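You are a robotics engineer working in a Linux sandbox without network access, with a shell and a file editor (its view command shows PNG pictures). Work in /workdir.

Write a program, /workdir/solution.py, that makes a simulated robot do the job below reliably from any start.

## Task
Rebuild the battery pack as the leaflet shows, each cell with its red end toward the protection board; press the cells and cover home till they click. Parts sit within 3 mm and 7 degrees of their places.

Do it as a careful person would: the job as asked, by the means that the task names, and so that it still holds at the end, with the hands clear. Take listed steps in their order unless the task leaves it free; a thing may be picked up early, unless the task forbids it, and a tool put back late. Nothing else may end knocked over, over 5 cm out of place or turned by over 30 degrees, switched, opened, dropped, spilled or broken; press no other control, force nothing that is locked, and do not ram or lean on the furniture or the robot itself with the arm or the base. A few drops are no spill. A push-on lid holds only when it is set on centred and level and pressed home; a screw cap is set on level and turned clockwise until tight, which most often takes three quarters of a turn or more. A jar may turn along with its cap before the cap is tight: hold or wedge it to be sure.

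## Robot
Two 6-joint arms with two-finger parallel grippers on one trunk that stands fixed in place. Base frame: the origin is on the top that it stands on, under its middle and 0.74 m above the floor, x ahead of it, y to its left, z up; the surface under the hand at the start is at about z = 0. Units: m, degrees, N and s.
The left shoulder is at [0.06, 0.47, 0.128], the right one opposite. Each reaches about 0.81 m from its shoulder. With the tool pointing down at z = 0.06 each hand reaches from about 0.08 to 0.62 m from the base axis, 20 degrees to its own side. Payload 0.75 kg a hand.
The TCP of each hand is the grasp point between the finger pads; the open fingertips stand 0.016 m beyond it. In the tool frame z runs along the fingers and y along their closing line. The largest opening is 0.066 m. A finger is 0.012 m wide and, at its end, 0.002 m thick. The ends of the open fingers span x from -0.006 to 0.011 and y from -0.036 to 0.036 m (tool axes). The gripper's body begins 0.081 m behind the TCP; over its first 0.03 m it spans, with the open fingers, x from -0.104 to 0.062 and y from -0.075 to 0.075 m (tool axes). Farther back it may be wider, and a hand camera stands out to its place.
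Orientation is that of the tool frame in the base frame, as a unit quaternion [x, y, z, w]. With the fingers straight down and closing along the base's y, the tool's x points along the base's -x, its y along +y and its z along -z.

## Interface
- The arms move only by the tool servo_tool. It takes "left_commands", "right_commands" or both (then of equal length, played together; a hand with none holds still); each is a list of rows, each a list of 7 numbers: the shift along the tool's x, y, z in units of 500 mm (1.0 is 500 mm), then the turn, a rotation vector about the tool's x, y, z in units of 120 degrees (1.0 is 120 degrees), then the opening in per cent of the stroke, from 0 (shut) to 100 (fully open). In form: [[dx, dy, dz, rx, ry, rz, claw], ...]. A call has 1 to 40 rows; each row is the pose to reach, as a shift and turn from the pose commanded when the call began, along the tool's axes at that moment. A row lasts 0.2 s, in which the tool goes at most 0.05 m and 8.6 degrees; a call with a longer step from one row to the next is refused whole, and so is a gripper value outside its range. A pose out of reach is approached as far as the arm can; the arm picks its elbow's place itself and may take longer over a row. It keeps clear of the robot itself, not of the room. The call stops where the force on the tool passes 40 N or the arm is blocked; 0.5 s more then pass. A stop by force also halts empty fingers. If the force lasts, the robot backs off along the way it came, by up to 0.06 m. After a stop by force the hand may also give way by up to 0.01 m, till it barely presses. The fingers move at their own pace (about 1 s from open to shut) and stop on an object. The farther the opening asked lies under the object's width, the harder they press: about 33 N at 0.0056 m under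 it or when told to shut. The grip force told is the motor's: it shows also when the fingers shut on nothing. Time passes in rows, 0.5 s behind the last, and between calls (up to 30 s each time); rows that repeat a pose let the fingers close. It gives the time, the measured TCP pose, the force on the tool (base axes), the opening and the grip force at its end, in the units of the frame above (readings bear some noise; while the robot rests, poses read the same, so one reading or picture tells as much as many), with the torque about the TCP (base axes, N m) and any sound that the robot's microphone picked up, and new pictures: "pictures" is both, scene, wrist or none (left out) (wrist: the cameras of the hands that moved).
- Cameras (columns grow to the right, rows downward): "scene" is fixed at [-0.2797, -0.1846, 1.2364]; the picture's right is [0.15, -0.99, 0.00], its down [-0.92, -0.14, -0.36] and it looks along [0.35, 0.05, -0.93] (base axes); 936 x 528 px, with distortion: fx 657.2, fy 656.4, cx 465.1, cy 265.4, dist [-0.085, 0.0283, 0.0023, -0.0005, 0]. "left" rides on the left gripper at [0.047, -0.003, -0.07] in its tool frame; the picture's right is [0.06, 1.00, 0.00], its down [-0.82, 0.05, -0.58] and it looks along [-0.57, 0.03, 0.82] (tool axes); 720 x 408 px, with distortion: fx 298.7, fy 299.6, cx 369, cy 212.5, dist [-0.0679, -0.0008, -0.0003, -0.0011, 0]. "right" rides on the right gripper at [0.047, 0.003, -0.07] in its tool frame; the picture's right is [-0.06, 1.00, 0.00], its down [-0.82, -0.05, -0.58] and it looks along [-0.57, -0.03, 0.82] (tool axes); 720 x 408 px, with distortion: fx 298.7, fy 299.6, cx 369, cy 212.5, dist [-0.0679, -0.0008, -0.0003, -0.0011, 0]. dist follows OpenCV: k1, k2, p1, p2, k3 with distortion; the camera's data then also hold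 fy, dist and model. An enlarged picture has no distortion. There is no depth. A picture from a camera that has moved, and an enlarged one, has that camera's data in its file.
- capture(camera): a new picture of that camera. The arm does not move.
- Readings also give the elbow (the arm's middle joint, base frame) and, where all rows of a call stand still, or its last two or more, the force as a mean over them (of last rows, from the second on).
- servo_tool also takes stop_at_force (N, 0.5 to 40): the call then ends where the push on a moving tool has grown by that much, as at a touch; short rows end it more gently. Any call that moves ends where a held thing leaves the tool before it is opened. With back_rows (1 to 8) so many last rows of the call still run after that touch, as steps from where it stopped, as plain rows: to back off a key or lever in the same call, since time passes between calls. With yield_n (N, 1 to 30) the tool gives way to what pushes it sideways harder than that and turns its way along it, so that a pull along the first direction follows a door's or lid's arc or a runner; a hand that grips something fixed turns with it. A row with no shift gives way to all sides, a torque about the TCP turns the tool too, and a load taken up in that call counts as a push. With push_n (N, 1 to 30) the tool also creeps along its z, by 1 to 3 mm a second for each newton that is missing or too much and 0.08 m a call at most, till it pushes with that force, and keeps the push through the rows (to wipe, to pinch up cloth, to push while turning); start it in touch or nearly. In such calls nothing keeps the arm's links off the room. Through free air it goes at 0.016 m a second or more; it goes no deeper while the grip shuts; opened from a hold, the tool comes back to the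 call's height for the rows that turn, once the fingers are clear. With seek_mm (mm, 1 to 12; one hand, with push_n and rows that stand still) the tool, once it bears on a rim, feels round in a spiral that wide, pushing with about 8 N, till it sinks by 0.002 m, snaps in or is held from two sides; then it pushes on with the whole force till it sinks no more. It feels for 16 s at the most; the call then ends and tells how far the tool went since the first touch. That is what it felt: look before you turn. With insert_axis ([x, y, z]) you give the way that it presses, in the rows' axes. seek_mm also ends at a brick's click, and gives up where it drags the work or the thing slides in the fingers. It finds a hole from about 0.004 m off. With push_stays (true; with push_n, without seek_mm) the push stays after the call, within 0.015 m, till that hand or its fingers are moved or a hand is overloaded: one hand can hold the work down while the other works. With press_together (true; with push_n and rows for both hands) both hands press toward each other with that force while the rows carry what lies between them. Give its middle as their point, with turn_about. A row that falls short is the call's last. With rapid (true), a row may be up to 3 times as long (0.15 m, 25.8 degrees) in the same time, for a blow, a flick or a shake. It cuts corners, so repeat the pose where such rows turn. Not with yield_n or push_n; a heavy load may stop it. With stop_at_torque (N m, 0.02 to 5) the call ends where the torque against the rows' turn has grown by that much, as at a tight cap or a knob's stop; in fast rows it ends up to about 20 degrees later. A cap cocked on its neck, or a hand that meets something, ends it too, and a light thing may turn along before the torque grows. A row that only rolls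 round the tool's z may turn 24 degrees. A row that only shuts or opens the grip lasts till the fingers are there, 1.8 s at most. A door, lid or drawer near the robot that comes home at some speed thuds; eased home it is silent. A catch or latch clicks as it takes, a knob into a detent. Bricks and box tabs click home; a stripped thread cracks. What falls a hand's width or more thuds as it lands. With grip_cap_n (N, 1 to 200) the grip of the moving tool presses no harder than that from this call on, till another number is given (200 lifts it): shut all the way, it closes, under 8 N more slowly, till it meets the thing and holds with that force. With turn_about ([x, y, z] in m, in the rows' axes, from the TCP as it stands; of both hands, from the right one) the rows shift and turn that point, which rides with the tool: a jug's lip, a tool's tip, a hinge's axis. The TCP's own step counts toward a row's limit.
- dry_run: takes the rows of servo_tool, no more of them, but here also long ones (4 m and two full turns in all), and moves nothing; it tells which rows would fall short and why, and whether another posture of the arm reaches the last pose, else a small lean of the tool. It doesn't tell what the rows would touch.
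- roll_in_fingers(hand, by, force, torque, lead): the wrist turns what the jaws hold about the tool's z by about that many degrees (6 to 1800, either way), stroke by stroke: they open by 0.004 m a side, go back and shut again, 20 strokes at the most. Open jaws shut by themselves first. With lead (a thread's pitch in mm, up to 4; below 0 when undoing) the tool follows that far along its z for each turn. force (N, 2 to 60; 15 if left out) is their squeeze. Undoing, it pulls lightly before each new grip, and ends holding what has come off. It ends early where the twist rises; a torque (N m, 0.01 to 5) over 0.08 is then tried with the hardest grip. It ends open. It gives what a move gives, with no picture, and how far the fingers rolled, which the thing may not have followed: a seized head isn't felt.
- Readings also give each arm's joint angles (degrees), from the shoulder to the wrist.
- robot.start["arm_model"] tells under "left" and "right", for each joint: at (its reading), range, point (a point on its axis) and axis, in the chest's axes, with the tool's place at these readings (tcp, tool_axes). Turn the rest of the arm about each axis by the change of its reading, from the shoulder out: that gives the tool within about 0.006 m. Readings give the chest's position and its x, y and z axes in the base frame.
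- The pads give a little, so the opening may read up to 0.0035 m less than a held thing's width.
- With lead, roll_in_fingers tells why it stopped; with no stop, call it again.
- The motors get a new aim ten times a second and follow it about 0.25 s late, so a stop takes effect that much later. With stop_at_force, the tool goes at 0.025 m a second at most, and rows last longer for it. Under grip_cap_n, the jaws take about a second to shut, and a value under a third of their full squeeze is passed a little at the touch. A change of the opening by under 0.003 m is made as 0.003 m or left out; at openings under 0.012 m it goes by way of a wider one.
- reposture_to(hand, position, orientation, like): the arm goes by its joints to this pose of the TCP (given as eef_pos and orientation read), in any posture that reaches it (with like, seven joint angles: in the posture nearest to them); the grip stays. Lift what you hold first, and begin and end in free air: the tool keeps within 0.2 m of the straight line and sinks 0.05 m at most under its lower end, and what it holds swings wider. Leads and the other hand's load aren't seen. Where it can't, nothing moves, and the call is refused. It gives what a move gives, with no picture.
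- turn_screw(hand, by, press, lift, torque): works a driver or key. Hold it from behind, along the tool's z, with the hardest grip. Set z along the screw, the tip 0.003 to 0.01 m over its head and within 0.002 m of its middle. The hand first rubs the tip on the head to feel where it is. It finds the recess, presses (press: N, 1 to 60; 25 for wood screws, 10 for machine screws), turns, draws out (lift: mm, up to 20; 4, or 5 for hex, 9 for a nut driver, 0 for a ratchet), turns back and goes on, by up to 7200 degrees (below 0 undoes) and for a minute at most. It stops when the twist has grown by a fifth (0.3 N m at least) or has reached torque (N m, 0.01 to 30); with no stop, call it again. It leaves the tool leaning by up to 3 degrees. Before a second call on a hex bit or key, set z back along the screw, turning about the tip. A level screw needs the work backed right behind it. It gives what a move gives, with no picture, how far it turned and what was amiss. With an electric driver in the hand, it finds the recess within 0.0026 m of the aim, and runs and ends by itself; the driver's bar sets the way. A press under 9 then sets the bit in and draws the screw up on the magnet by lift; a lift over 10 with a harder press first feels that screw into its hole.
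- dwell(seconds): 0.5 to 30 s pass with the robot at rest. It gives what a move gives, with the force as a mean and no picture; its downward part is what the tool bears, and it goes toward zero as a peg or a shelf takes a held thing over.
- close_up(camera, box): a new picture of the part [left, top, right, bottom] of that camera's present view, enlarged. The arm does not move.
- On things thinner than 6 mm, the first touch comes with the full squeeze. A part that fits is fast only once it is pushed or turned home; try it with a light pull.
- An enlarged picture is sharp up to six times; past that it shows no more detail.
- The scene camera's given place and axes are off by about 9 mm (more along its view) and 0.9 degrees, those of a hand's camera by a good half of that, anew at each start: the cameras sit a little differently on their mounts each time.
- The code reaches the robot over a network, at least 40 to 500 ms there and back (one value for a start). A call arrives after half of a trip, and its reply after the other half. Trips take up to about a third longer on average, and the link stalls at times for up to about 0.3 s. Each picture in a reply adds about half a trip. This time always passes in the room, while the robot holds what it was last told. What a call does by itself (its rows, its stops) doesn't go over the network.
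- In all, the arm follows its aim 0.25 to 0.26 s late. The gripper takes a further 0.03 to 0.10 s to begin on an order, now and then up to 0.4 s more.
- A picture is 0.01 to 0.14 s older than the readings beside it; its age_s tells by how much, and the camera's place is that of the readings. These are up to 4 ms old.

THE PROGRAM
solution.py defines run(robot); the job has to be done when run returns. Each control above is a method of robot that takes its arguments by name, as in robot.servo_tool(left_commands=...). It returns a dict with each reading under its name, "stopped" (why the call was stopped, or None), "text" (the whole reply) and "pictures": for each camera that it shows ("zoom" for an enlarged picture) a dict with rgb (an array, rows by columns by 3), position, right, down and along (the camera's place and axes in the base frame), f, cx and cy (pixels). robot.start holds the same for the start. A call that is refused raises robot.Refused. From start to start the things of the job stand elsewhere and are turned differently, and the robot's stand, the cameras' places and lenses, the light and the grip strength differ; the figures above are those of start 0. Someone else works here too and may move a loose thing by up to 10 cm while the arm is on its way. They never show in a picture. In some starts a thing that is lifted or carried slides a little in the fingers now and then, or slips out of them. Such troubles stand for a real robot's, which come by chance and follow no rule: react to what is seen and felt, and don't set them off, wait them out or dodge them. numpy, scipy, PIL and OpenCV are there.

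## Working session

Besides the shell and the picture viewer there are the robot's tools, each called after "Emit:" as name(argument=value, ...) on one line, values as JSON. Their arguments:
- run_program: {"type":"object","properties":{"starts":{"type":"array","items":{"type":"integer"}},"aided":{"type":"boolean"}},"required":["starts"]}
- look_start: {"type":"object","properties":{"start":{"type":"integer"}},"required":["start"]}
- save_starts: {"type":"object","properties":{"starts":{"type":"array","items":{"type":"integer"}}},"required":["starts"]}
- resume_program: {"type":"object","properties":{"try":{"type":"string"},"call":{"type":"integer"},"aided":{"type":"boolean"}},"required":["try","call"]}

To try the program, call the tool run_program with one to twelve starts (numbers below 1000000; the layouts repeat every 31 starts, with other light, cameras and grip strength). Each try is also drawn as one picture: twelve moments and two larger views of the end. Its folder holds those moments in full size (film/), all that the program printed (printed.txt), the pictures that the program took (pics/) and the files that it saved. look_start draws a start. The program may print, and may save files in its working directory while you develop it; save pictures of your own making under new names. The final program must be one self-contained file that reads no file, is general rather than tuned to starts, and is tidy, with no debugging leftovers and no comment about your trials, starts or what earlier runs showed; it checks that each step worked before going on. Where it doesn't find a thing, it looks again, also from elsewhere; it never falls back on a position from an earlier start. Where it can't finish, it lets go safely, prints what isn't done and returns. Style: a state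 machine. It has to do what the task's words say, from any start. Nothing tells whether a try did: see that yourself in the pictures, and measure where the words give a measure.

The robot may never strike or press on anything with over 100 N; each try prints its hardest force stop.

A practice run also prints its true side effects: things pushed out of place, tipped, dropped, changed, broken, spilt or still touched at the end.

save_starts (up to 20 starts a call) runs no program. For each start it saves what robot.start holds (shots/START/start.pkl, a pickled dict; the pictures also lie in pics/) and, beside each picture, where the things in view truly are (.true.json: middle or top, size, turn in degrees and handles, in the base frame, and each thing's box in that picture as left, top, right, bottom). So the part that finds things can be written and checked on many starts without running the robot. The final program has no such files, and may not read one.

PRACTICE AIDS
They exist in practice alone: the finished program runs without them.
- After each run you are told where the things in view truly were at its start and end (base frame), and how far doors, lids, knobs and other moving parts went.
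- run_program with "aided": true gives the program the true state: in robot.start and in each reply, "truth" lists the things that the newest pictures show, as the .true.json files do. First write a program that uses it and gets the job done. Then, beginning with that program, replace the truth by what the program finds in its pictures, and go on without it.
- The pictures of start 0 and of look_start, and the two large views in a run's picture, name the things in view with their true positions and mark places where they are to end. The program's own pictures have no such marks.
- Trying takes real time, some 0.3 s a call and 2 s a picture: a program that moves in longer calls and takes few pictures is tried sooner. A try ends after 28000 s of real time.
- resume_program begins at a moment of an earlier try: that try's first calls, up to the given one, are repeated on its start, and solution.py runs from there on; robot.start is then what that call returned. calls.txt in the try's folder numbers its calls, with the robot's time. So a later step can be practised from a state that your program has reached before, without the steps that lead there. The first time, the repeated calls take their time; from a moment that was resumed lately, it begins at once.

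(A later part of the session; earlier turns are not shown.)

```bash
cd /workdir; cat src/20_vision*
```

```text
# ---------------------------------------------------------------- fitting outlines of known shapes to pictures

# Colour measures: weights of the shares of red, green and blue, and of the brightness. Of a tint's measures, at least
# one is higher inside an outline than outside; the first is what shows from afar.
TINTS = {"red": [(1, -1, 0, 0)], "green": [(-0.5, 1, -0.5, 0)], "grey": [(-1, 0, 1, 0)], "bluish": [(-3, 0, 3, 0)],
         "beige": [(1, 0, -1, 0)], "dark": [(0, 0, 0, -0.2)], "light": [(0, 0, 0, 0.2)],
         "cream": [(0, 0, 0, 0.2), (0, 0, 0, -0.1), (0.5, -1, 0.5, 0)]}
# The least and the most that a step in a measure counts for in a search, where that is not the usual.
RISE, USUAL_RISE = {"red": (-0.1, 0.2), "grey": (-0.03, 0.06), "bluish": (-0.02, 0.07)}, (-0.04, 0.08)


class View:
    """An undistorted picture with its lens, and the pose that its camera is said to have."""

    def __init__(self, rgb, f, centre, told):
        self.rgb, self.f, self.centre, self.told = np.asarray(rgb, np.float32), f, np.array(centre, float), told
        self.size = np.array(self.rgb.shape[1::-1])
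        self.smooth = cv2.GaussianBlur(self.rgb, (0, 0), 0.6)

    @classmethod
    def of(cls, picture):
        axes = squared(np.c_[picture["right"], picture["down"], picture["along"]])
        told = pose(np.array(picture["position"]) * 1000, axes)
        return cls(picture["rgb"], float(picture["f"]), (picture["cx"], picture["cy"]), told)

    def pixels(self, points):
        return points[..., :2] / np.maximum(points[..., 2:], 1.0) * self.f + self.centre

    def holds(self, pixels, border=2):
        return ((pixels > border) & (pixels < self.size - 1 - border)).all(-1)

    def sample(self, pixels, image=None):
        grid = np.asarray(pixels, np.float32)
        return cv2.remap(self.smooth if image is None else image, grid[..., 0], grid[..., 1], cv2.INTER_LINEAR,
                         borderMode=cv2.BORDER_REPLICATE)

    def levelled(self, camera, area, height, grain):
        """The picture that the camera would take looking straight down on an area, at 'grain' mm to the pixel."""
        (left, right), (near, far) = area
        x, y = np.meshgrid(np.arange(left, right, grain), np.arange(far, near, -grain))
        seen = move(inv(camera), np.stack([x, y, np.full_like(x, height)], -1))
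        blur = max(0.4 * grain * self.f / np.median(np.linalg.norm(seen, axis=-1)), 0.3)
        rgb = self.sample(self.pixels(seen), cv2.GaussianBlur(self.rgb, (0, 0), blur))
        eye = camera[:3, 3]
        centre = (eye[0] - left) / grain, (far - eye[1]) / grain
        return View(rgb, (eye[2] - height) / grain, centre, pose(eye, turn(EX, 180)))


def close_up(robot, camera, points=None):
    """A camera's whole view without distortion, or the part that holds some points given in the camera's frame."""
    lens = robot.start["pictures"][camera]
    size = np.array(lens["rgb"].shape[1::-1], float)
    corner, part = np.zeros(2), size
    if points is not None:
        flat = np.clip(points[:, :2] / np.maximum(points[:, 2:], 10), -1.3, 1.3)
        flat *= 1 + lens.get("dist", [0])[0] * (flat ** 2).sum(1, keepdims=True)
        pixels = np.clip(flat * lens["f"] + (lens["cx"], lens["cy"]), 0, size)
        part = size * np.clip((np.ptp(pixels, axis=0) / size).max(), 1 / 6, 1)
        corner = np.clip((pixels.min(0) + pixels.max(0) - part) / 2, 0, size - part)
    box = [int(round(edge)) for edge in (*corner, *(corner + part))]
    return View.of(robot.close_up(camera=camera, box=box)["pictures"]["zoom"])


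def measure(rgb, tint):
    total = rgb.sum(-1, keepdims=True)
    return np.concatenate([rgb / (total + 30), np.log(total + 40)], -1) @ np.array(TINTS[tint], np.float32).T


def outline(view, solids, T, blockers=(), spacing=4.0):
    """Points on the visible outlines of solids at pose T in the camera's frame: their solids' numbers, places, directions.

    Blockers are solids in the camera's frame that may stand in the way."""
    eye = inv(T)[:3, 3]
    owner, points, tangents = [np.zeros(0, int)], [np.zeros((0, 3))], [np.zeros((0, 3))]
    for k, solid in enumerate(solids):
        pairs = solid.edges(eye) if solid.tint else []
        if not len(pairs):
            continue
        a, b = solid.corners[pairs[:, 0]], solid.corners[pairs[:, 1]]
        ends = move(T, a), move(T, b)
        length = np.linalg.norm(view.pixels(ends[0]) - view.pixels(ends[1]), axis=1)
        total = np.cumsum(np.minimum(length, 1200)) / spacing
        count = np.diff(np.r_[0, np.round(total)]).astype(int)
        edge = np.repeat(np.arange(len(pairs)), count)
        share = (np.arange(len(edge)) - np.repeat(np.cumsum(count) - count, count) + 0.5) / count[edge]
        owner.append(np.full(len(edge), k))
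        points.append(a[edge] + share[:, None] * (b - a)[edge])
        tangents.append(((b - a) / np.linalg.norm(b - a, axis=1, keepdims=True))[edge])
    owner, points, tangents = map(np.concatenate, (owner, points, tangents))
    seen = move(T, points)
    keep = (seen[:, 2] > 20) & view.holds(view.pixels(seen), 4)
    owner, points, tangents, seen = owner[keep], points[keep], tangents[keep], seen[keep]
    keep = np.ones(len(points), bool)
    for k, solid in enumerate(solids):
        if not solid.hollow:
            keep &= ~(solid.hides(eye, points, -0.05) & (owner != k))
    for solid in blockers:
        keep &= ~solid.hides(np.zeros(3), seen, 1.0)
    return owner[keep], points[keep], tangents[keep]


def inwards(view, solids, T, owner, points, tangents):
    """The pixels of outline points, and the direction in the picture that leads from each into its solid."""
    here = view.pixels(move(T, points))
    along = view.pixels(move(T, points + 0.1 * tangents)) - here
    inward = along[:, ::-1] * (1, -1) / (np.linalg.norm(along, axis=1, keepdims=True) + 1e-12)
    middles = np.array([s.rings[-1].mean(0) if s.only_top else s.middle for s in solids])
    return here, inward * np.sign(((view.pixels(move(T, middles))[owner] - here) * inward).sum(1))[:, None]


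def match(view, solids, T, reach, blockers=(), spacing=4.0):
    """Looks across each outline point, up to 'reach' pixels, for the edge that belongs there."""
    owner, points, tangents = outline(view, solids, T, blockers, spacing)
    if not len(points):
        return owner, points, tangents, np.zeros((0, 2)), np.zeros((0, 2)), np.zeros(0)
    here, inward = inwards(view, solids, T, owner, points, tangents)
    along = inward[:, ::-1] * (1, -1)
    half = int(np.ceil(reach)) + 2
    across = np.arange(-half, half + 1)
    line = here[:, None] + across[None, :, None] * inward[:, None]
    colours = sum(view.sample(line + s * along[:, None]) for s in (-1.5, 0.0, 1.5)) / 3
    rise = view.holds(line[:, 1:-1], 1).astype(np.float32)
    for tint in {solids[k].tint for k in set(owner)}:
        mine = np.array([s.tint == tint for s in solids])[owner]
        level = measure(colours[mine], tint)
        rise[mine] *= (level[:, 2:] - level[:, :-2]).max(-1)
    inner = rise[:, 1:-1]
    peak = (inner >= rise[:, :-2]) & (inner >= rise[:, 2:])
    best = np.argmax(np.minimum(inner, 0.2) * peak * np.exp(-0.5 * (across[2:-2] / reach) ** 2), 1)
    rows = np.arange(len(best))
    strength = np.clip((inner[rows, best] - 0.015) / 0.03, 0, 1) * peak[rows, best]
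    near = colours[rows[:, None], np.clip(best[:, None] + np.arange(-1, 6), 0, 2 * half)]
    return owner, points, tangents, inward, here + (across[2:-2][best] + steepest(near))[:, None] * inward, strength


def steepest(colours):
    """Where, from the middle of seven samples across an edge, the one colour turns fastest into the other."""
    mix = (colours * (colours[:, 5] - colours[:, 1])[:, None]).sum(-1)
    rise = mix[:, 2:] - mix[:, :-2]
    best = np.argmax(rise[:, 1:4], 1)
    low, top, high = (rise[np.arange(len(best)), best + k] for k in range(3))
    return best - 1 + np.clip(0.5 * (low - high) / np.minimum(low - 2 * top + high, -1e-9), -0.5, 0.5)


class Fit:
    """The pose of a shape in the camera's frame, which points of its outline were found, and how firm the pose is."""

    def __init__(self, T, found, owner, ends, hinge, firmness):
        self.T, self.found, self.owner, self.ends, self.hinge, self.firmness = T, found, owner, ends, hinge, firmness
        self.support = float(found.mean()) if len(found) else 0.0

    def good(self, support, count=40, among=slice(None)):
        return len(self.found[among]) >= count and self.found[among].mean() >= support

    def whole(self, support, count=40):
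        """Whether the edges across the shape were found too; those along it fit just as well when it is shifted."""
        return self.good(support, count) and self.good(0.7 * support, 8, self.ends)


def fit_outline(view, solids, T, doubt, reaches, blockers=(), pivot=(0, 0, 0), spacing=4.0):
    """Refines a shape's pose. 'doubt' bounds it (mm and degrees, in the shape's axes about the pivot);
    'reaches' are the search widths of the rounds, in mm at the pivot."""
    hinge, start = pose(pivot), T
    stiffness = np.diag(1 / (np.array(doubt, float) * DEGREES) ** 2)
    firmness = np.zeros((6, 6))
    for reach in reaches:
        width = max(reach * view.f / max(np.linalg.norm(move(T, pivot)), 60), 2.0)
        _, points, _, inward, target, strength = match(view, solids, T, width, blockers, spacing)
        for narrow in (1.0, 0.7, 0.5, 0.35, 0.35):
            seen = move(T, points)
            miss = ((target - view.pixels(seen)) * inward).sum(1)
            bound = max(width * narrow, 1.3)
            weight = strength * np.clip(1 - (miss / bound) ** 2, 0, 1) ** 2 / max(bound, 2.0) ** 2
            slope = np.c_[inward, -(inward * seen[:, :2]).sum(1) / seen[:, 2]] * (view.f / seen[:, 2:]) @ T[:3, :3]
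            J = np.c_[slope, np.cross(points - pivot, slope)]
            firmness = J.T @ (J * weight[:, None])
            pull = J.T @ (weight * miss) - stiffness @ unstep(inv(start @ hinge) @ T @ hinge)
            T = T @ hinge @ step(np.linalg.solve(firmness + stiffness, pull)) @ inv(hinge)
    width = max(0.5 * view.f / max(np.linalg.norm(move(T, pivot)), 60), 1.2)
    owner, points, tangents, inward, target, strength = match(view, solids, T, 2 * width, blockers, spacing)
    miss = ((target - view.pixels(move(T, points))) * inward).sum(1)
    return Fit(T, (np.abs(miss) < width) & (strength > 0.25), owner, np.abs(tangents[:, 0]) < 0.5, hinge, firmness)


def tint_maps(image, solids, blur):
    return {tint: cv2.split(cv2.GaussianBlur(measure(image, tint), (0, 0), blur))
            for tint in {s.tint for s in solids} if tint}


def probes(view, solids, T, width, blockers=(), spacing=8.0):
    """Outline points with the image offset that leads 'width' mm inward from each, and their tints."""
    owner, points, tangents = outline(view, solids, T, blockers, spacing)
    offsets = inwards(view, solids, T, owner, points, tangents)[1] * np.maximum(width * view.f / move(T, points)[:, 2:], 1.2)
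    return points, offsets, np.array([s.tint for s in solids])[owner]


def slide(view, solids, T, shifts, turns=(0,), lifts=(0,), pitch=2.0, blockers=(), pivot=(0, 0, 0)):
    """Tries a shape at a grid of places round T (in its own x and y, up to 'shifts' mm) and gives the best."""
    pixel = view.f / max(np.linalg.norm(move(T, pivot)), 60)
    points, inward, tints = probes(view, solids, T, 0.8 * pitch, blockers, max(3 * pixel, 4))
    if len(points) < 10:
        return T
    maps = tint_maps(view.rgb, solids, max(0.45 * pitch * pixel, 0.6))
    grid = np.stack(np.meshgrid(*[np.arange(-s, s + 0.01, pitch) for s in shifts], [0.0]), -1).reshape(-1, 3)
    best = (-np.inf, T)
    for angle in turns:
        for lift in lifts:
            base = T @ pose(np.add(pivot, (0, 0, lift)), turn(EZ, angle)) @ pose(np.negative(pivot))
            at = view.pixels(move(base, points)[None] + (grid @ base[:3, :3].T)[:, None])
            score = np.zeros(len(grid))
            for tint in set(tints):
                mine = tints == tint
                rise = np.max([view.sample(at[:, mine] + inward[mine], level) - view.sample(at[:, mine] - inward[mine], level)
                               for level in maps[tint]], 0)
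                score += (np.clip(rise, -0.05, 0.15) * view.holds(at[:, mine])).sum(1)
            if score.max() > best[0]:
                best = (score.max(), base @ pose(grid[score.argmax()]))
    return best[1]


def hunt(view, camera, solids, area, height, grain, headings, count):
    """The likeliest poses of a shape that lies at some height in an area of the frame in which the camera is given."""
    pad = int(max(np.linalg.norm(solid.corners, axis=1).max() for solid in solids) * 1.7 / grain) + 3
    (left, right), (near, far) = area
    flat = view.levelled(camera, np.add(area, (-pad * grain, pad * grain)), height, grain)
    maps = tint_maps(flat.rgb, solids, 0.7)
    columns, rows = flat.size - 2 * pad
    middle = left + columns // 2 * grain, far - rows // 2 * grain, height
    best, angles = np.zeros((rows, columns), np.float32), np.zeros((rows, columns))
    for angle in headings:
        T = inv(flat.told) @ pose(middle, turn(EZ, angle))
        points, inward, tints = probes(flat, solids, T, 1.3 * grain, spacing=2.5)
        at = flat.pixels(move(T, points)) - (columns // 2, rows // 2)
        pairs = np.clip(np.round(np.c_[at + inward, at - inward]), 0, 2 * pad).astype(int)
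        score = np.ones_like(best)
        for tint, (level, *_) in maps.items():
            total, (least, most) = np.zeros_like(best), RISE.get(tint, USUAL_RISE)
            mine = pairs[tints == tint]
            mine = mine[::len(mine) // 40 + 1]
            for a, b, c, d in mine:
                total += np.clip(level[b:b + rows, a:a + columns] - level[d:d + rows, c:c + columns], least, most)
            score *= np.maximum(total, 0) / (max(len(mine), 1) * most)
        angles[score > best], best = angle, np.maximum(score, best)
    peaks = np.argwhere((best == ndimage.maximum_filter(best, 7)) & (best > 0))
    peaks = peaks[np.argsort(-best[tuple(peaks.T)])[:count]]
    return [(best[row, column], pose((left + column * grain, far - row * grain, height), turn(EZ, angles[row, column])))
            for row, column in peaks]
```

```bash
cd /workdir; cat src/30_kin* src/40_arm*
```

```text
# ---------------------------------------------------------------- arm kinematics

MOVING = [0, 1, 3, 4, 5, 6]
WAIST_LIMIT = 76.4  # beyond it the arm would meet the robot's body
ELBOW_LIMIT = 18.0  # below it the arm is stretched
MARGINS = np.array([0.7, 3, 4, 5, 2.5, 4])  # degrees that each joint is to keep from its ends


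def spin(axis, angles):
    """Rotation matrices about one axis, for any array of angles in radians."""
    cross = np.cross(np.eye(3), axis)
    angles = np.asarray(angles)[..., None, None]
    return np.eye(3) + np.sin(angles) * cross + (1 - np.cos(angles)) * (cross @ cross)


def apply(matrices, vectors):
    return np.einsum("...ij,...j->...i", matrices, vectors)


def angle_about(axis, u, v):
    return np.arctan2(np.cross(u, v) @ axis, (u * v).sum(-1) - (u @ axis) * (v @ axis))


class Chain:
    """The six joints of an arm, as the robot's model tells them. Angles in degrees, places in the base frame."""

    def __init__(self, model, start):
        chest = pose(np.array(start["chest position"]) * 1000, squared(np.array(start["chest axes"], float).T))
        self.zero = np.array(model["at"], float)[MOVING]
        self.limits = np.array(model["range"], float)[MOVING]
        self.limits[0], self.limits[2, 0] = (-WAIST_LIMIT, WAIST_LIMIT), ELBOW_LIMIT
        self.points = move(chest, np.array(model["point"])[MOVING] * 1000)
        self.axes = np.array([chest[:3, :3] @ unit(model["axis"][k]) for k in MOVING])
        self.tool = chest @ pose(np.array(model["tcp"]) * 1000, squared(np.array(model["tool_axes"], float).T))

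    def at(self, q):
        """The tool's poses for any array of joint angles."""
        angles = np.radians(q - self.zero)
        T = np.tile(self.tool, angles.shape[:-1] + (1, 1))
        for k in reversed(range(6)):
            T[..., :3, 3] -= self.points[k]
            T[..., :3, :] = spin(self.axes[k], angles[..., k]) @ T[..., :3, :]
            T[..., :3, 3] += self.points[k]
        return T

    def jacobian(self, q):
        """The tool's shift (mm) and turn (radians) per degree of each joint."""
        here, *there = self.at(q + np.vstack([np.zeros(6), 0.1 * np.eye(6)]))
        return 10 * np.array([np.r_[T[:3, 3] - here[:3, 3], rotvec(T[:3, :3] @ here[:3, :3].T)] for T in there]).T

    def solve(self, T):
        """Joint angles for any array of tool poses, whatever their limits; not a number where out of reach."""
        a, (_, shoulder, elbow, _, wrist, _) = self.axes, self.points
        whole = T @ inv(self.tool)
        aim = apply(whole[..., :3, :3], wrist) + whole[..., :3, 3] - shoulder
        upper, lower = elbow - shoulder, wrist - elbow
        waist = angle_about(a[0], upper + lower, aim)
        aim = apply(spin(a[0], -waist), aim)
        cosine = ((aim ** 2).sum(-1) - upper @ upper - lower @ lower) / (2 * np.sqrt((upper @ upper) * (lower @ lower)))
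        bent = angle_about(a[2], upper, lower)
        bend = np.sign(bent) * np.arccos(np.where(np.abs(cosine) < 1, cosine, np.nan)) - bent
        lift = angle_about(a[1], upper + apply(spin(a[2], bend), lower), aim)
        rest = spin(a[2], -bend) @ spin(a[1], -lift) @ spin(a[0], -waist) @ whole[..., :3, :3]
        pointing, cocked = apply(rest, a[5]), angle_about(a[4], a[3], a[5])
        pitch = np.sign(cocked) * np.arccos(np.clip(pointing @ a[3], -1, 1)) - cocked
        twist = angle_about(a[3], apply(spin(a[4], pitch), a[5]), pointing)
        roll = angle_about(a[5], a[4], apply(spin(a[4], -pitch) @ spin(a[3], -twist) @ rest, a[4]))
        q = self.zero + np.degrees(np.stack([waist, lift, bend, twist, pitch, roll], -1))
        return (q + 180) % 360 - 180

    def room(self, q):
        """How many margins are left to the nearest joint's end; below zero also where out of reach."""
        left = np.minimum(q - self.limits[:, 0], self.limits[:, 1] - q)
        return np.nan_to_num((left / MARGINS).min(-1), nan=-90.0)


# ---------------------------------------------------------------- moving an arm with soft, sticky joints

ROW_UNITS = np.array([1 / 500] * 3 + [np.degrees(1) / 120] * 3)
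PLAY = np.array([0.23, 0.62, 0.24, 0.12, 0.1, 0.25])  # degrees by which friction keeps each joint behind its aim
STIFFNESS = np.array([43, 350, 340, 12, 40, 12])  # N m a radian
BEARING = 11.0  # newtons upward, more than friction makes: the tool bears on something


class Arm:
    """One arm. 'q' holds the joints' readings and 'aim' the angles commanded; true poses are in the work frame."""

    def __init__(self, robot, side):
        self.robot, self.side = robot, side
        self.sign = 1 if side == "right" else -1
        self.chain = Chain(robot.start["arm_model"][side], robot.start)
        self.base, self.offsets = np.eye(4), np.zeros(6)
        self.read(robot.start)
        self.told_mount = self.mount = inv(self.chain.at(self.q)) @ View.of(robot.start["pictures"][side]).told
        self.aim, self.way, self.play = self.chain.zero.copy(), np.zeros(6), PLAY.copy()
        self.opening = STROKE
        self.clicked = self.parked = False

    def read(self, reply):
        """Takes the readings in; the TCP's place refines the rounded angles."""
        rounded = np.array(reply[f"{self.side}_joint angles"], float)[MOVING]
        J = self.chain.jacobian(rounded)[:3]
        miss = np.array(reply[f"{self.side}_eef_pos"]) * 1000 - self.chain.at(rounded)[:3, 3]
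        self.q = rounded + J.T @ np.linalg.solve(J @ J.T + 3 * np.eye(3), miss)
        self.width = reply[f"{self.side}_gripper_width"] * 1000
        self.bearing = reply[f"{self.side}_ft_force"][2] > BEARING

    def tool(self, q=None):
        return self.base @ self.chain.at((self.q if q is None else q) + self.offsets)

    def camera(self):
        return self.tool() @ self.mount

    def solve(self, T):
        return self.chain.solve(inv(self.base) @ T) - self.offsets

    def rows(self, aims):
        here = inv(self.chain.at(self.aim))
        steps = np.array([unstep(here @ T) for T in self.chain.at(aims)])
        for last, this in zip(steps[:, 3:], steps[1:, 3:]):
            if (this - last) @ unit(this) > np.pi:  # a turn goes on past half a circle
                this -= 2 * np.pi * unit(this)
        return {f"{self.side}_commands": [[*map(float, six * ROW_UNITS), 100 * self.opening / STROKE] for six in steps]}

    def reaches(self, path):
        """Whether the robot would let the arm take a path of joint angles."""
        aims = path[np.linspace(0, len(path) - 1, min(len(path), 40)).astype(int)] + self.aim - self.q
        return "short" not in self.robot.dry_run(**self.rows(aims))["text"]

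    def send(self, aims):
        """Plays one row for each set of angles; tells whether all of them were played."""
        reply = self.robot.servo_tool(**self.rows(np.array(aims)))
        self.read(reply)
        self.clicked |= "snap" in reply["text"] or "click" in reply["text"]
        whole = not reply["stopped"] and "short" not in reply["text"]
        self.aim, self.way = (np.array(aims[-1]), self.way) if whole else (self.q, np.zeros(6))
        return whole

    def follow(self, path):
        """Leads the readings along a path of joint angles, crossing each joint's play wherever it turns back."""
        if not np.isfinite(path).all():
            return False
        lead, last, aims = self.aim - self.q, self.q, []
        for q in path:
            way = np.where(np.abs(q - last) > 0.06, np.sign(q - last), 0)
            lead = lead + np.where(way != 0, way - self.way, 0) * self.play
            self.way, last = np.where(way != 0, way, self.way), np.where(way != 0, q, last)
            aims.append(np.clip(last + lead, *self.chain.limits.T))
        aims.append(aims[-1])
        return all(self.send(part) for part in np.array_split(aims, -(-len(aims) // 20)))

    def nudge(self, q):
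        """A small step, from which the arm learns the play of the joints that turn back."""
        before, lead, way = self.q, self.aim - self.q, self.way
        whole = self.follow([q])
        turned = (self.way * way < 0) & whole
        felt = 0.47 * self.way * (self.aim - self.q - lead)
        felt = np.where(np.abs(self.q - before) > 0.12, felt, np.maximum(1.15 * felt, self.play))
        self.play = np.where(turned, np.clip(0.7 * self.play + 0.3 * felt, 0.5 * PLAY, 1.8 * PLAY), self.play)

    def correction(self, miss, care):
        """The step of waist, shoulder and elbow that promises the least miss; a joint that turns back is less sure."""
        J = care[:, None] * (self.base[:3, :3] @ self.chain.jacobian(self.q)[:3])
        best = (np.sum((care * miss) ** 2), np.zeros(6))
        for joints in ([0], [1], [2], [0, 1], [0, 2], [1, 2], [0, 1, 2]):
            change = np.zeros(6)
            change[joints] = np.linalg.lstsq(J[:, joints], care * miss, rcond=None)[0]
            scatter = np.where(change != 0, 0.055 + 0.2 * self.play * (change * self.way < 0), 0)
            cost = np.sum((care * miss - J @ change) ** 2) + np.sum((J * scatter) ** 2)
            if cost < best[0] and np.abs(change[joints]).min() > 0.06:
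                best = (cost, change)
        return best[1]

    def settle(self, T, across=0.8, height=1.2, angle=1.2, tries=6):
        """Corrects what friction and sag have left of the way to a nearby pose; tells whether it got there."""
        care = across / np.array([across, across, height])
        for attempt in range(tries + 1):
            miss, turned = move(T, TIP) - move(self.tool(), TIP), gap(self.tool(), T)[1]
            if np.linalg.norm(care * miss) < across and turned < angle:
                return True
            change = self.solve(T) - self.q if turned > angle else self.correction(miss, care)
            if attempt == tries or self.bearing or not 0 < np.abs(change).max() < 8:
                return False
            self.nudge(self.q + change)

    def above(self, T):
        """How far the fingertips have stayed above those of a pose."""
        return (move(self.tool(), TIP) - move(T, TIP))[2]

    def lead_for(self, load):
        """The lead of each joint, in degrees, that makes the tool press down with a force."""
        J = self.chain.jacobian(self.q)
        return -load * J[2] * np.degrees(1) ** 2 / 1000 / STIFFNESS

    def push(self, forces, jammed):
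        """Presses down with one force after the other, up to the first after a click, but only lightly while the
        fingertips stay above the height 'jammed'. Gives the height that they came down to."""
        touch, start = self.aim, self.tool()
        for force in forces:
            last = self.clicked
            sunk = self.solve(raised(start, (self.tool() - start)[2, 3])) - self.solve(start)
            whole = self.send(np.linspace(self.aim, touch + sunk + self.lead_for(force), 3)[[1, 2, 2]])
            if last or not whole or (force > 20 and move(self.tool(), TIP)[2] > jammed):
                break
        lowest = move(self.tool(), TIP)[2]
        self.send(np.linspace(self.aim, touch, 4)[1:])
        return lowest

    def line(self, *poses, pace=8.0):
        """Joint angles along the straight ways through some poses."""
        steps = []
        for here, there in zip((self.tool(), *poses), poses):
            distance, angle = gap(here, there)
            count = int(max(distance / pace, angle / 4)) + 1
            steps += [blend(here, there, share) for share in np.linspace(0, 1, count + 1)[1:]]
        return self.solve(np.array(steps))

    def glide(self, *poses, pace=8.0):
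        return self.follow(self.line(*poses, pace=pace))

    def sweep(self, path):
        """Follows a long path in steps that fit a row, starting and ending gently."""
        poses = self.tool(path)
        gaps = np.array([gap(A, B) for A, B in zip(poses, poses[1:])])
        marks = np.r_[0, np.cumsum((gaps / (28, 6)).max(1) + 1e-6)]
        count = int(marks[-1]) + 1
        stops = np.r_[0.4, np.arange(1, count), count - 0.35, count - 0.1, count] * marks[-1] / count
        return self.follow(np.stack([np.interp(stops, marks, joint) for joint in path.T], 1))

    def grip(self, opening):
        self.opening = opening
        return self.send([self.aim] * 2)

    def look(self, points=None):
        """A picture of the hand's camera, enlarged to some points of the work frame if given."""
        return close_up(self.robot, self.side, None if points is None else move(inv(self.camera()), points))

    def blinds(self):
        """The fingers in the camera's frame."""
        return [solid.at(inv(self.mount)) for solid in fingers(self.width)]


class Calibration:
    """Works out where the base stands, and each arm's joint offsets and camera mount, from what the hands see."""

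    DOUBT = np.r_[15, 15, 0.5, 0.05, 0.05, 1.5, np.tile([2.0] * 6 + [5.0] * 3 + [0.5] * 3, 2)]
    FLOOR = np.diag((np.array([0.35] * 3 + [0.12] * 3) * DEGREES) ** 2)

    def __init__(self, arms, base):
        self.arms, self.base = arms, base
        self.sights, self.tips = [], {}
        self.x = np.zeros(len(self.DOUBT))
        self.adopt(self.x)

    def adopt(self, x):
        for arm, own in zip(self.arms, x[6:].reshape(2, 12)):
            arm.base = self.base @ step(x[:6] * DEGREES)
            arm.offsets, arm.mount = own[:6], arm.told_mount @ step(own[6:] * DEGREES)

    def rebase(self, T):
        self.base = T @ self.base
        self.adopt(self.x)

    def add(self, arm, fit):
        spread = np.linalg.inv(fit.firmness + 1e-4 * np.eye(6)) + self.FLOOR
        self.sights.append((arm, arm.q, inv(fit.T @ fit.hinge), fit.hinge, np.linalg.inv(np.linalg.cholesky(spread))))
        self.solve()

    def add_tip(self, arm, fit):
        if fit.good(self.tips[arm].support if arm in self.tips else 0.6):
            self.tips[arm] = fit
            self.solve()

    def misses(self, x):
        self.adopt(x)
        sights = [weight @ unstep(seen @ inv(arm.tool(q) @ arm.mount) @ hinge) for arm, q, seen, hinge, weight in self.sights]
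        tips = [(move(inv(arm.mount), TIP) - move(fit.T, TIP)) / 0.15 for arm, fit in self.tips.items()]
        return np.concatenate([x / self.DOUBT, *sights, *tips])

    def solve(self):
        self.x = least_squares(self.misses, self.x, loss="soft_l1", f_scale=2.0, x_scale=self.DOUBT, max_nfev=15,
                               ftol=1e-4).x
        self.adopt(self.x)
```

```bash
cd /workdir; cat src/50_plan* src/60_sight*
```

```text
# ---------------------------------------------------------------- choosing grips, ways into seats, and routes

HOVER = 42.0  # the hand looks at a part from this far before it takes hold
LIFT = 45.0
SLACK = 7.0  # by how much the fingers open wider than a part
SHALLOWEST = 9  # by how much a grip may stay short of its full depth
FAR = 15.0  # clearances count up to here
RELAY = 40.0  # the cost of putting a part down on its way, to take a better hold


def grips(width, height, depth, offsets, pitches=range(-40, 41, 8), yaws=(0, 180), cost=0.0):
    """Poses of the tool in a part's frame, each with the width that it holds and its cost."""
    return [(hand((offset, 0, height), yaw, pitch) @ pose((0, 0, depth)), width, cost + (offset / 10) ** 2)
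            for yaw in yaws for pitch in pitches for offset in offsets]


class Kind:
    """A sort of part: its looks, its bulk, the height of its origin as it lies, and the ways to take hold of it."""

    def __init__(self, name, solids, bulk, rest, options, leans=(0,)):
        self.name, self.solids, self.bulk, self.rest = name, solids, bulk, rest
        self.grips, self.widths, self.costs = map(np.array, zip(*options))
        self.leans = np.array([pose(axes=turn(EX, lean)) for lean in leans])
        self.round = len(leans) > 1
        self.points = np.vstack([np.linspace(a, b, int(np.linalg.norm(b - a) / 12) + 2)
                                 for solid in bulk for a, b in solid.corners[solid.all_edges()]])


CELLS = Kind("cell", CELL, [rod([(-32.5, 9.4), (32.5, 9.4)], sides=8)], 9.1,
             grips(18, 0, 7, (0, -8, 8, -16, 16, -24, 24)), np.arange(-54, 55, 6))
PCBS = Kind("protection board", PCB, PCB[:2], 0.0,
            grips(9, 9, 0, (0,), range(-52, 53, 4)) + grips(22, 9, 0, (0,), range(-52, 53, 4), (-90, 90), 2.0))
COVERS = Kind("cover", COVER, COVER[:1], 0.0, grips(58, 6, 0, (0, -12, 12, -24, 24, -40, 40)))


class Part:
    def __init__(self, kind, T):
        self.kind, self.T = kind, unrolled(T) if kind.round else T

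    def bulk(self):
        return [solid.at(self.T) for solid in self.kind.bulk]

    def astray(self):
        """Whether the part lies on the shell."""
        return any(floor(point) > BOARD_TOP for point in move(self.T, self.kind.points))


def unrolled(T, up=EZ):
    """A round part's pose, turned about its x so that its z points up as far as it can."""
    across = unit(np.cross(up, T[:3, 0]))
    return pose(T[:3, 3], np.c_[T[:3, 0], across, np.cross(T[:3, 0], across)])


class Seat:
    """A place for a part. Each of its ways is a row of the part's poses: it hovers at the first, and is in free air
    for the first 'free' of them. Laid in, it stands no more than 'proud' above its pose; pressed, it has a 'top'."""

    def __init__(self, name, kind, stage, poses, ways, free, proud, top=None):
        self.name, self.kind, self.stage, self.poses, self.ways = name, kind, stage, poses, np.array(ways)
        self.free, self.proud, self.top = free, proud, top
        self.filled, self.clicked, self.tries, self.presses = False, False, 0, 0

    def holds(self, T, across=2.5, height=2.5, angle=4.5):
        """Whether a part at a pose, if any, lies in the seat."""
        if T is None:
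            return False
        T = Part(self.kind, T).T
        shift = T[:3, 3] - self.poses[0][:3, 3]
        return np.hypot(*shift[:2]) < across and shift[2] < height and min(gap(T, home)[1] for home in self.poses) < angle


def straight_ways(poses, heights):
    return [[raised(T, height) for height in heights] for T in poses]


def cell_ways(x, y):
    """A cell goes in with one end low, is slid till that end meets its contact, and is then laid level."""
    steps = ((-2.5, 57, 10), (-2.5, 47, 10), (-2.5, 37.5, 10), (5.5, 37.5, 10), (5.5, 33.5, 3), (4, 30.5, 0), (1, 27, 0))
    return [[pose((x + end * shift, y, z), turn(EY, end * slope) @ turn(EX, lean)) for shift, z, slope in steps]
            for end in SIDES for lean in range(-24, 25, 6)]


def leaflet_seats():
    """The seats in the leaflet's order: the board, the far row of cells, the near row, the cover."""
    pegs, lid = [pose((104.1, 0, 18), turn(EZ, side * 90)) for side in SIDES], [pose((0, 0, 19))]
    cells = [Seat(f"cell {k + 1} of the {row} row", CELLS, stage, [pose((x, y, 26))], cell_ways(x, y), 3, 8.0, 33.0)
             for stage, row, y in ((1, "far", ROW_Y), (2, "near", -ROW_Y)) for k, x in enumerate(SLOT_X)]
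    return [Seat("protection board", PCBS, 0, pegs, straight_ways(pegs, (26, 11, 8, -3)), 3, 3.5), *cells,
            Seat("cover", COVERS, 3, lid, straight_ways(lid, (36, 22, 14, 9, -3)), 4, 3.5, 37.5)]


def floor(place):
    """The height at which things lie at a place: in the shell, on the kit board or on the table."""
    x, y = np.abs(place[:2])
    return 21.0 if x < 121 and y < 29 else BOARD_TOP if x < 220 and y < 120 else 0.0


def clearance(solids, poses, points):
    """For each of an array of poses, how near the points that ride on it come to any of the solids."""
    flat = poses.reshape(-1, 4, 4).astype(np.float32)
    placed = points.astype(np.float32) @ flat[:, :3, :3].transpose(0, 2, 1) + flat[:, None, :3, 3]
    placed = np.ascontiguousarray(placed.reshape(-1, 3).T)
    least = np.full(placed.shape[1], FAR)
    low, high = placed.min(1, initial=1e9), placed.max(1, initial=-1e9)
    for solid in solids:
        start, end = solid.corners.min(0) - FAR, solid.corners.max(0) + FAR
        if (start < high).all() and (end > low).all():
            near = np.flatnonzero(placed[2] < end[2])
            near = near[((placed[:, near].T > start) & (placed[:, near].T < end)).all(1)]
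            least[near] = np.minimum(least[near], solid.depth(placed[:, near].T))
    return least.reshape(len(flat), len(points)).min(1).reshape(poses.shape[:-2])


def tilt(poses):
    return np.degrees(np.arccos(np.clip(-poses[..., 2, 2], -1, 1)))


def crowding(room, comfort, least):
    """The cost of a clearance."""
    return np.where(room > least, 6 * np.maximum(1 - room / comfort, 0) ** 2, np.inf)


class Bench:
    """What stands where, and what the hands can do about it."""

    def __init__(self, arms):
        self.arms, self.seats, self.loose, self.fixtures = arms, leaflet_seats(), [], {}
        self.barred = []

    def placed(self):
        return [Part(seat.kind, seat.poses[0]) for seat in self.seats if seat.filled]

    def pack(self):
        """The looks of the shell with all that it holds."""
        return SHELL + [solid.at(part.T) for part in self.placed() for solid in part.kind.solids]

    def wanted(self, kind):
        return sum(seat.kind is kind and not seat.filled for seat in self.seats)

    def firm(self):
        """What a hand must never touch on its way."""
        parts = [solid for part in self.placed() for solid in part.bulk()]
        return parts + self.fixtures.get("leaflet", []) + UPRIGHTS + [solid.at(self.arms[0].base) for solid in ROBOT]

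    def yielding(self, but=None):
        """What a finger may edge aside a little, where there is no other way to a part."""
        return [solid for part in self.loose if part is not but for solid in part.bulk()] + self.fixtures.get("tray", [])

    def obstacles(self, but=None):
        return self.firm() + self.yielding(but)

    def strain(self, arm, poses):
        """The cost of poses that stretch the arm, bring a joint near its end, or are like one that it would not reach."""
        q = arm.solve(poses)
        room = arm.chain.room(q)
        for owner, T in self.barred:
            if owner is arm:
                room[np.abs((poses - T)[..., :3, :] * (60, 60, 60, 1)).max((-1, -2)) < 10] = 0
        return np.where(room > 1, np.maximum(3 - room, 0) ** 2 + np.maximum(3 - q[..., 2] / 20, 0) ** 2, np.inf)

    def grasps(self, part):
        """The tool's poses for each lean and grip of a part, and what they cost each arm."""
        kind = part.kind
        poses = part.T @ kind.leans[:, None] @ kind.grips
        cost = np.where(tilt(poses) < 54, (tilt(poses) / 15) ** 2 + kind.costs, np.inf)
        for width in set(kind.widths):
            mine = np.isfinite(cost) & (kind.widths == width)
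            opened = hand_points(min(width + SLACK, STROKE))
            inner, outer = fingertip_points(width, width + 3), fingertip_points(width + SLACK, width + 2 * SLACK)
            chosen, back = poses[mine], np.zeros(mine.sum())
            for _ in range(SHALLOWEST + 1):
                blocked = (clearance(GROUND, chosen, inner) < 0.3) | (clearance(GROUND, raised(chosen, 3), outer) < 0)
                chosen[blocked] = chosen[blocked] @ pose((0, 0, -1))
                back += blocked
            extra = np.where(back > SHALLOWEST, np.inf, back ** 2 / 6 + 5 * np.maximum(back - 5, 0))
            sound = np.isfinite(extra)
            for solids, points, comfort, least in ((self.firm(), opened, 6, -1), (self.yielding(part), opened, 6, -9),
                                                   (GROUND, opened[24:], 3, -1)):
                extra[sound] += crowding(clearance(solids, chosen[sound], points), comfort, least)
            poses[mine] = chosen
            cost[mine] += extra
        course = np.array([poses, poses @ pose((0, 0, -HOVER)), raised(poses, LIFT)])
        return poses, {arm: cost + self.strain(arm, course).max(0) for arm in self.arms}

    def layings(self, seat, holds, widths, but=None):
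        """What each way into a seat costs each arm, for each of some poses of the tool in the part's frame."""
        course = seat.ways[:, None, [0, 2, -1]] @ holds[:, None]
        cost = (tilt(course).max(-1) / 12) ** 2
        for width in set(widths):
            mine = (widths == width) & (cost < 20)
            room = clearance(self.obstacles(but), raised(course[mine][:, -1], 2), hand_points(min(width + 5, STROKE)))
            cost[mine] += crowding(room, 2, -1)
        cost[cost >= 20] = np.inf
        return {arm: cost + self.strain(arm, course).max(-1) for arm in self.arms}

    def best(self, part, grasps, seat, layings):
        """The cheapest plan for one part and one seat."""
        poses, costs = grasps
        plans = []
        for arm in self.arms:
            total = costs[arm] + np.minimum(layings[arm].min(0), RELAY)
            lean, grip = np.unravel_index(total.argmin(), total.shape)
            plans.append(Plan(total[lean, grip], arm, part, seat, poses[lean, grip], part.kind.widths[grip]))
        return min(plans, key=lambda plan: plan.cost)

    def ready(self, seat):
        """Whether it is a seat's turn, and nothing lies in the way."""
        due = all(other.filled for other in self.seats if other.stage < seat.stage)
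        return due and not any(part.astray() for part in self.loose)

    def plans(self):
        """Shares the loose parts out among the empty seats; gives the plans for the next stage, the best first.
        A part that lies astray on the shell goes before all others."""
        astray = [part for part in self.loose if part.astray()][:1]
        first = next(seat for seat in self.seats if not seat.filled and all(seat.kind is part.kind for part in astray))
        kind, last = first.kind, first.stage if astray else np.inf
        seats = [seat for seat in self.seats if seat.kind is kind and not seat.filled and seat.stage <= last]
        grasps = {part: self.grasps(part) for part in astray or self.loose if part.kind is kind}
        layings = {seat: self.layings(seat, kind.grips, kind.widths, *astray) for seat in seats}
        table = [[self.best(part, grasps[part], seat, layings[seat]) for seat in seats] for part in grasps]
        costs = np.reshape([min(plan.cost, 100) * (1.05 if plan.seat.stage == first.stage else 1)
                            for row in table for plan in row], (-1, len(seats)))
        shared = [table[row][column] for row, column in zip(*linear_sum_assignment(costs))]
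        return sorted((plan for plan in shared if plan.seat.stage == first.stage), key=lambda plan: plan.cost)

    def replan(self, plan):
        """The best plan for the same part and seat, now that the part is known better; a grip like the last is favoured."""
        poses, costs = self.grasps(plan.part)
        change = np.abs((poses - plan.grasp)[..., :3, :] * (60, 60, 60, 1)).max((-1, -2))
        costs = {arm: cost + np.minimum(change / 12, 2) + 2 * (arm is not plan.arm) for arm, cost in costs.items()}
        kind = plan.part.kind
        return self.best(plan.part, (poses, costs), plan.seat, self.layings(plan.seat, kind.grips, kind.widths, plan.part))

    def cheapest(self, poses, costs, opening, arms):
        """Of some poses of an empty hand, the best one that is clear, and the arm for it."""
        room = clearance(self.obstacles() + GROUND, poses, hand_points(opening))
        totals = np.array([costs + crowding(room, FAR, 5) + self.strain(arm, poses) + 2 * arm.parked for arm in arms])
        number, index = np.unravel_index(totals.argmin(), totals.shape)
        return (arms[number], poses[index]) if np.isfinite(totals.min()) else (None, None)

    def vantage(self, point, distance):
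        """An arm and a pose from which its camera sees a point from above, clear of the fingers."""
        poses = np.array([hand((0, 0, 0), *angles) for angles in product(range(0, 360, 45), *[range(-30, 31, 15)] * 2)])
        cameras = poses @ self.arms[0].mount
        rays = cameras[:, :3, :3] @ unit((0, -0.3, 1))
        poses[:, :3, 3] += point - distance * rays - cameras[:, :3, 3]
        return self.cheapest(poses, (tilt(poses) / 20) ** 2 + 12 * (1 + rays[:, 2]), STROKE, self.arms)

    def resting_place(self, plan, hold):
        """The held part's pose at a free, flat spot from which one of the hands can bring it to its seat."""
        kind = plan.part.kind
        spots = np.array([pose((x, y, kind.rest + floor((x, y))), turn(EZ, yaw))
                          for x, y, yaw in product(range(-280, 301, 30), range(-200, 101, 30), range(0, 360, 45))])
        flat = np.array([len({floor(corner) for corner in move(T, kind.bulk[0].corners)}) == 1 for T in spots])
        spots = spots[flat & (clearance(GROUND, raised(spots, 2), kind.points) > 1)
                      & (clearance(self.obstacles(), spots, kind.points) > 12)]
        central = kind.costs == 0
        layings = self.layings(plan.seat, kind.grips[central], kind.widths[central])
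        again = spots[:, None] @ kind.grips[central]
        onward = np.min([self.strain(arm, again) + (tilt(again) / 15) ** 2 + layings[arm].min(0) for arm in self.arms],
                        (0, 2))
        poses = spots[:, None] @ kind.leans
        cost = (np.minimum(onward, RELAY) + np.linalg.norm((spots - plan.arm.tool())[:, :3, 3], axis=1) / 100)[:, None]
        cost = cost + (tilt(poses @ hold) / 15) ** 2 + self.strain(plan.arm, poses @ hold)
        cost += self.strain(plan.arm, raised(poses @ hold, LIFT))
        sound, points = np.isfinite(cost), hand_points(min(plan.width + SLACK, STROKE))
        cost[sound] += (crowding(clearance(self.obstacles(), poses[sound] @ hold, points), 10, 3)
                        + crowding(clearance(GROUND, poses[sound] @ hold, points), 1, -2.5))
        return poses.reshape(-1, 4, 4)[cost.argmin()] if np.isfinite(cost.min(initial=np.inf)) else None

    def route(self, arm, goal, load):
        """Joint angles on the way to a posture: even in the joints, bowed up or aside as far as it takes to be clear."""
        solids = self.obstacles() + GROUND
        points = np.vstack([hand_points(max(arm.width, arm.opening)), load])
        shares = np.linspace(0, 1, 49)
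        even = arm.tool(arm.q + shares[:, None] * (goal - arm.q))
        need = min(10, *clearance(solids, even[[0, -1]], points)) - 1
        bow = np.sin(np.minimum(2 * np.minimum(shares, 1 - shares) / 0.6, 1) * np.pi / 2)
        best = (min(need, 0), None)
        for aside, up in sorted(product((0, -30, 30, -70, 70, -120), (0, 12, 25, 45, 80, 130)), key=np.linalg.norm):
            poses = even.copy()
            poses[:, 1:3, 3] += np.outer(bow, (aside, up))
            path = arm.solve(poses)
            reached = arm.chain.room(path).min() > min(0.3, *arm.chain.room(path[[0, -1]])) - 0.01
            if reached and np.abs(np.diff(path, axis=0)).max() < 20:
                room = clearance(solids, poses, points).min()
                if room > need:
                    return path
                best = max(best, (room, path), key=lambda option: option[0])
        return best[1]


class Plan:
    """An arm takes a part at a pose of the tool, across some width, and brings it to a seat."""

    def __init__(self, cost, arm, part, seat, grasp, width):
        self.cost, self.arm, self.part, self.seat, self.grasp, self.width = cost, arm, part, seat, grasp, width
        self.misses = 0


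# ---------------------------------------------------------------- recognising things

TABLE = ((-340, 400), (-330, 240))
# For each kind: the grain of the search in mm, its step in degrees, and how much of the outlines of its
# first two solids has to be found.
SEARCH = {CELLS: (2.0, 10, (0.5, 0.5)), COVERS: (4.0, 4, (0.45, 0.3)), PCBS: (1.5, 10, (0.7, 0.3))}


def surround(T, solids, margin):
    """The corners of a box round a shape at a pose."""
    corners = np.vstack([solid.corners for solid in solids])
    return move(T, block(*np.c_[corners.min(0) - (margin, margin, 0), corners.max(0) + (margin, margin, 0)]).corners)


def area_corners(area):
    return block(*area, (0, 40)).corners


def toward(eye, T, height):
    """A pose, moved along the line of sight to another height."""
    return pose((eye - T[:3, 3]) * (height - T[2, 3]) / (eye[2] - T[2, 3])) @ T


def convincing(fit, kind):
    return fit.whole(0.5, 16) and all(fit.good(least, 8, fit.owner == k) for k, least in enumerate(SEARCH[kind][2]))


def find_shell(view, camera, pack, area, facing):
    """The shell's pose in an area of the frame in which the camera is given, or None."""
    fits = [fit_outline(view, pack + [KIT_BOARD], inv(camera) @ T, [10, 10, 8, 0.7, 0.7, 4], [6, 4, 3, 2], spacing=3)
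            for _, T in hunt(view, camera, JIG, area, 0, 3.0, facing + np.arange(-15, 16, 3), 3)]
    fits = [fit for fit in fits if fit.good(0.6, 40, fit.owner < len(pack))]
    return camera @ max(fits, key=lambda fit: fit.support).T if fits else None


def find_fixture(view, camera, solids, area, blinds=()):
    """The pose of a large thing that stands in an area of the table, or None."""
    T = inv(camera) @ pose((*np.mean(area, 1), 0))
    T = slide(view, solids, T, np.ptp(area, axis=1) / 2, np.arange(-9, 9.1, 1.5), pitch=3, blockers=blinds)
    fit = fit_outline(view, solids, T, [5, 5, 0.5, 0.1, 0.1, 2], [6, 4, 3], blinds, spacing=3)
    return camera @ fit.T if fit.good(0.38) else None


def find_parts(view, camera, kind, area, count, blinds=(), depth=1.0):
    """The parts of a kind that a picture shows in an area, the surest first; 'depth' is the doubt about their height."""
    grain, angle, _ = SEARCH[kind]
    height, eye, parts = kind.rest + 3, camera[:3, 3], []
    for _, T in hunt(view, camera, kind.solids[:2], area, height, grain, np.arange(0, 360, angle), count):
        T = toward(eye, T, kind.rest + floor(T[:3, 3]))
        fit = fit_outline(view, kind.solids, inv(camera) @ T, [6, 6, depth, 0.5, depth, 6], [4, 3, 2, 1.5], blinds,
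                          spacing=2)
        if convincing(fit, kind):
            parts.append(Part(kind, camera @ fit.T))
    return parts


def best_fit(fits):
    """The pose that the best of some fits gives, if it is good enough; no more are made after a very good one."""
    best = None
    for fit in fits:
        if fit.whole(best.support if best else 0.6):
            best = fit
        if fit.whole(0.75):
            break
    return best and best.T


def refine_part(view, camera, part, blinds):
    """A part's pose from a close picture, or None if it isn't near where it was thought to be."""
    solids, doubt = part.kind.solids, [6, 6, 6, 0.5 if part.kind.round else 6, 6, 6]
    starts = (slide(view, solids, inv(camera) @ part.T, (12, 12), (-8, -4, 0, 4, 8), lifts, 2, blinds)
              for lifts in ((-4, 0, 4), (8, 12, 16, 20), (-8, -12)))
    T = best_fit(fit_outline(view, solids, T, doubt, [4, 3, 2, 1, 1, 0.7], blinds, spacing=3) for T in starts)
    if T is None:
        return None
    T, eye = camera @ T, camera[:3, 3]
    return toward(eye, T, max(T[2, 3], part.kind.rest + min(floor(T[:3, 3]), BOARD_TOP)))


def refine_held(view, arm, kind, held):
    """A held part's pose in the tool's frame, where it may have slid or swung between the fingers; or None."""
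    blinds, doubt = arm.blinds(), [4, 2, 4, 0.5 if kind.round else 4, 6, 3]
    swung = [inv(arm.mount) @ pose(TIP, turn(EY, swing)) @ pose(-TIP) @ held for swing in (0, -12, 12, -25, 25)]
    starts = chain(swung[:1], (slide(view, kind.solids, T, (24, 2), (0,), (-8, -4, 0, 4), 2, blinds) for T in swung))
    T = best_fit(fit_outline(view, kind.solids, T, doubt, [3, 2, 1.5, 1, 0.7], blinds, spacing=3) for T in starts)
    return None if T is None else arm.mount @ T


def fit_shell(view, arm, solids, search, load=()):
    """The shell in a hand's picture, looked for up to 'search' mm from where the arm's readings put it."""
    camera, blinds = arm.camera(), arm.blinds() + list(load)
    ray = camera[:3, :3] @ (0, -0.4, 1)
    pivot = np.array([np.clip(camera[0, 3] + ray[0] * (15 - camera[2, 3]) / ray[2], -110, 110), 0, 15])
    if not search:
        return fit_outline(view, solids, inv(camera), [2] * 3 + [0.6] * 3, [3, 2, 1.5, 1, 1], blinds, pivot)
    T = slide(view, solids, inv(camera), (search, search), (-4, 0, 4), np.linspace(-1, 1, 5) * min(search / 2, 16), 3.0,
              blinds, pivot)
    return fit_outline(view, solids, T, [15] * 3 + [5] * 3, [8, 8, 6, 4, 2, 1, 1], blinds, pivot, 5)


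def fit_fingertips(views, arm):
    """The fingers in the camera's frame. They are what stays dark in all of some pictures."""
    solids, first = fingers(arm.width), views[0]
    view = View(np.max([view.rgb for view in views], 0), first.f, first.centre, first.told)
    T = slide(view, solids, inv(arm.mount), (13.5, 13.5), (0,), np.arange(-14, 14.1, 2), 1.5, pivot=TIP)
    return fit_outline(view, solids, T, [5, 5, 5, 0.3, 0.3, 0.5], [3, 2, 1, 0.7], pivot=TIP, spacing=2)


def find_seated(view, camera, seat, blinds):
    """The pose of a part that a picture shows in a seat, the right way round, or None."""
    fit = fit_outline(view, seat.kind.solids, inv(camera) @ seat.poses[0], [2] * 6, [2, 1.5, 1, 1], blinds, spacing=2)
    return camera @ fit.T if fit.whole(0.68) else None
```

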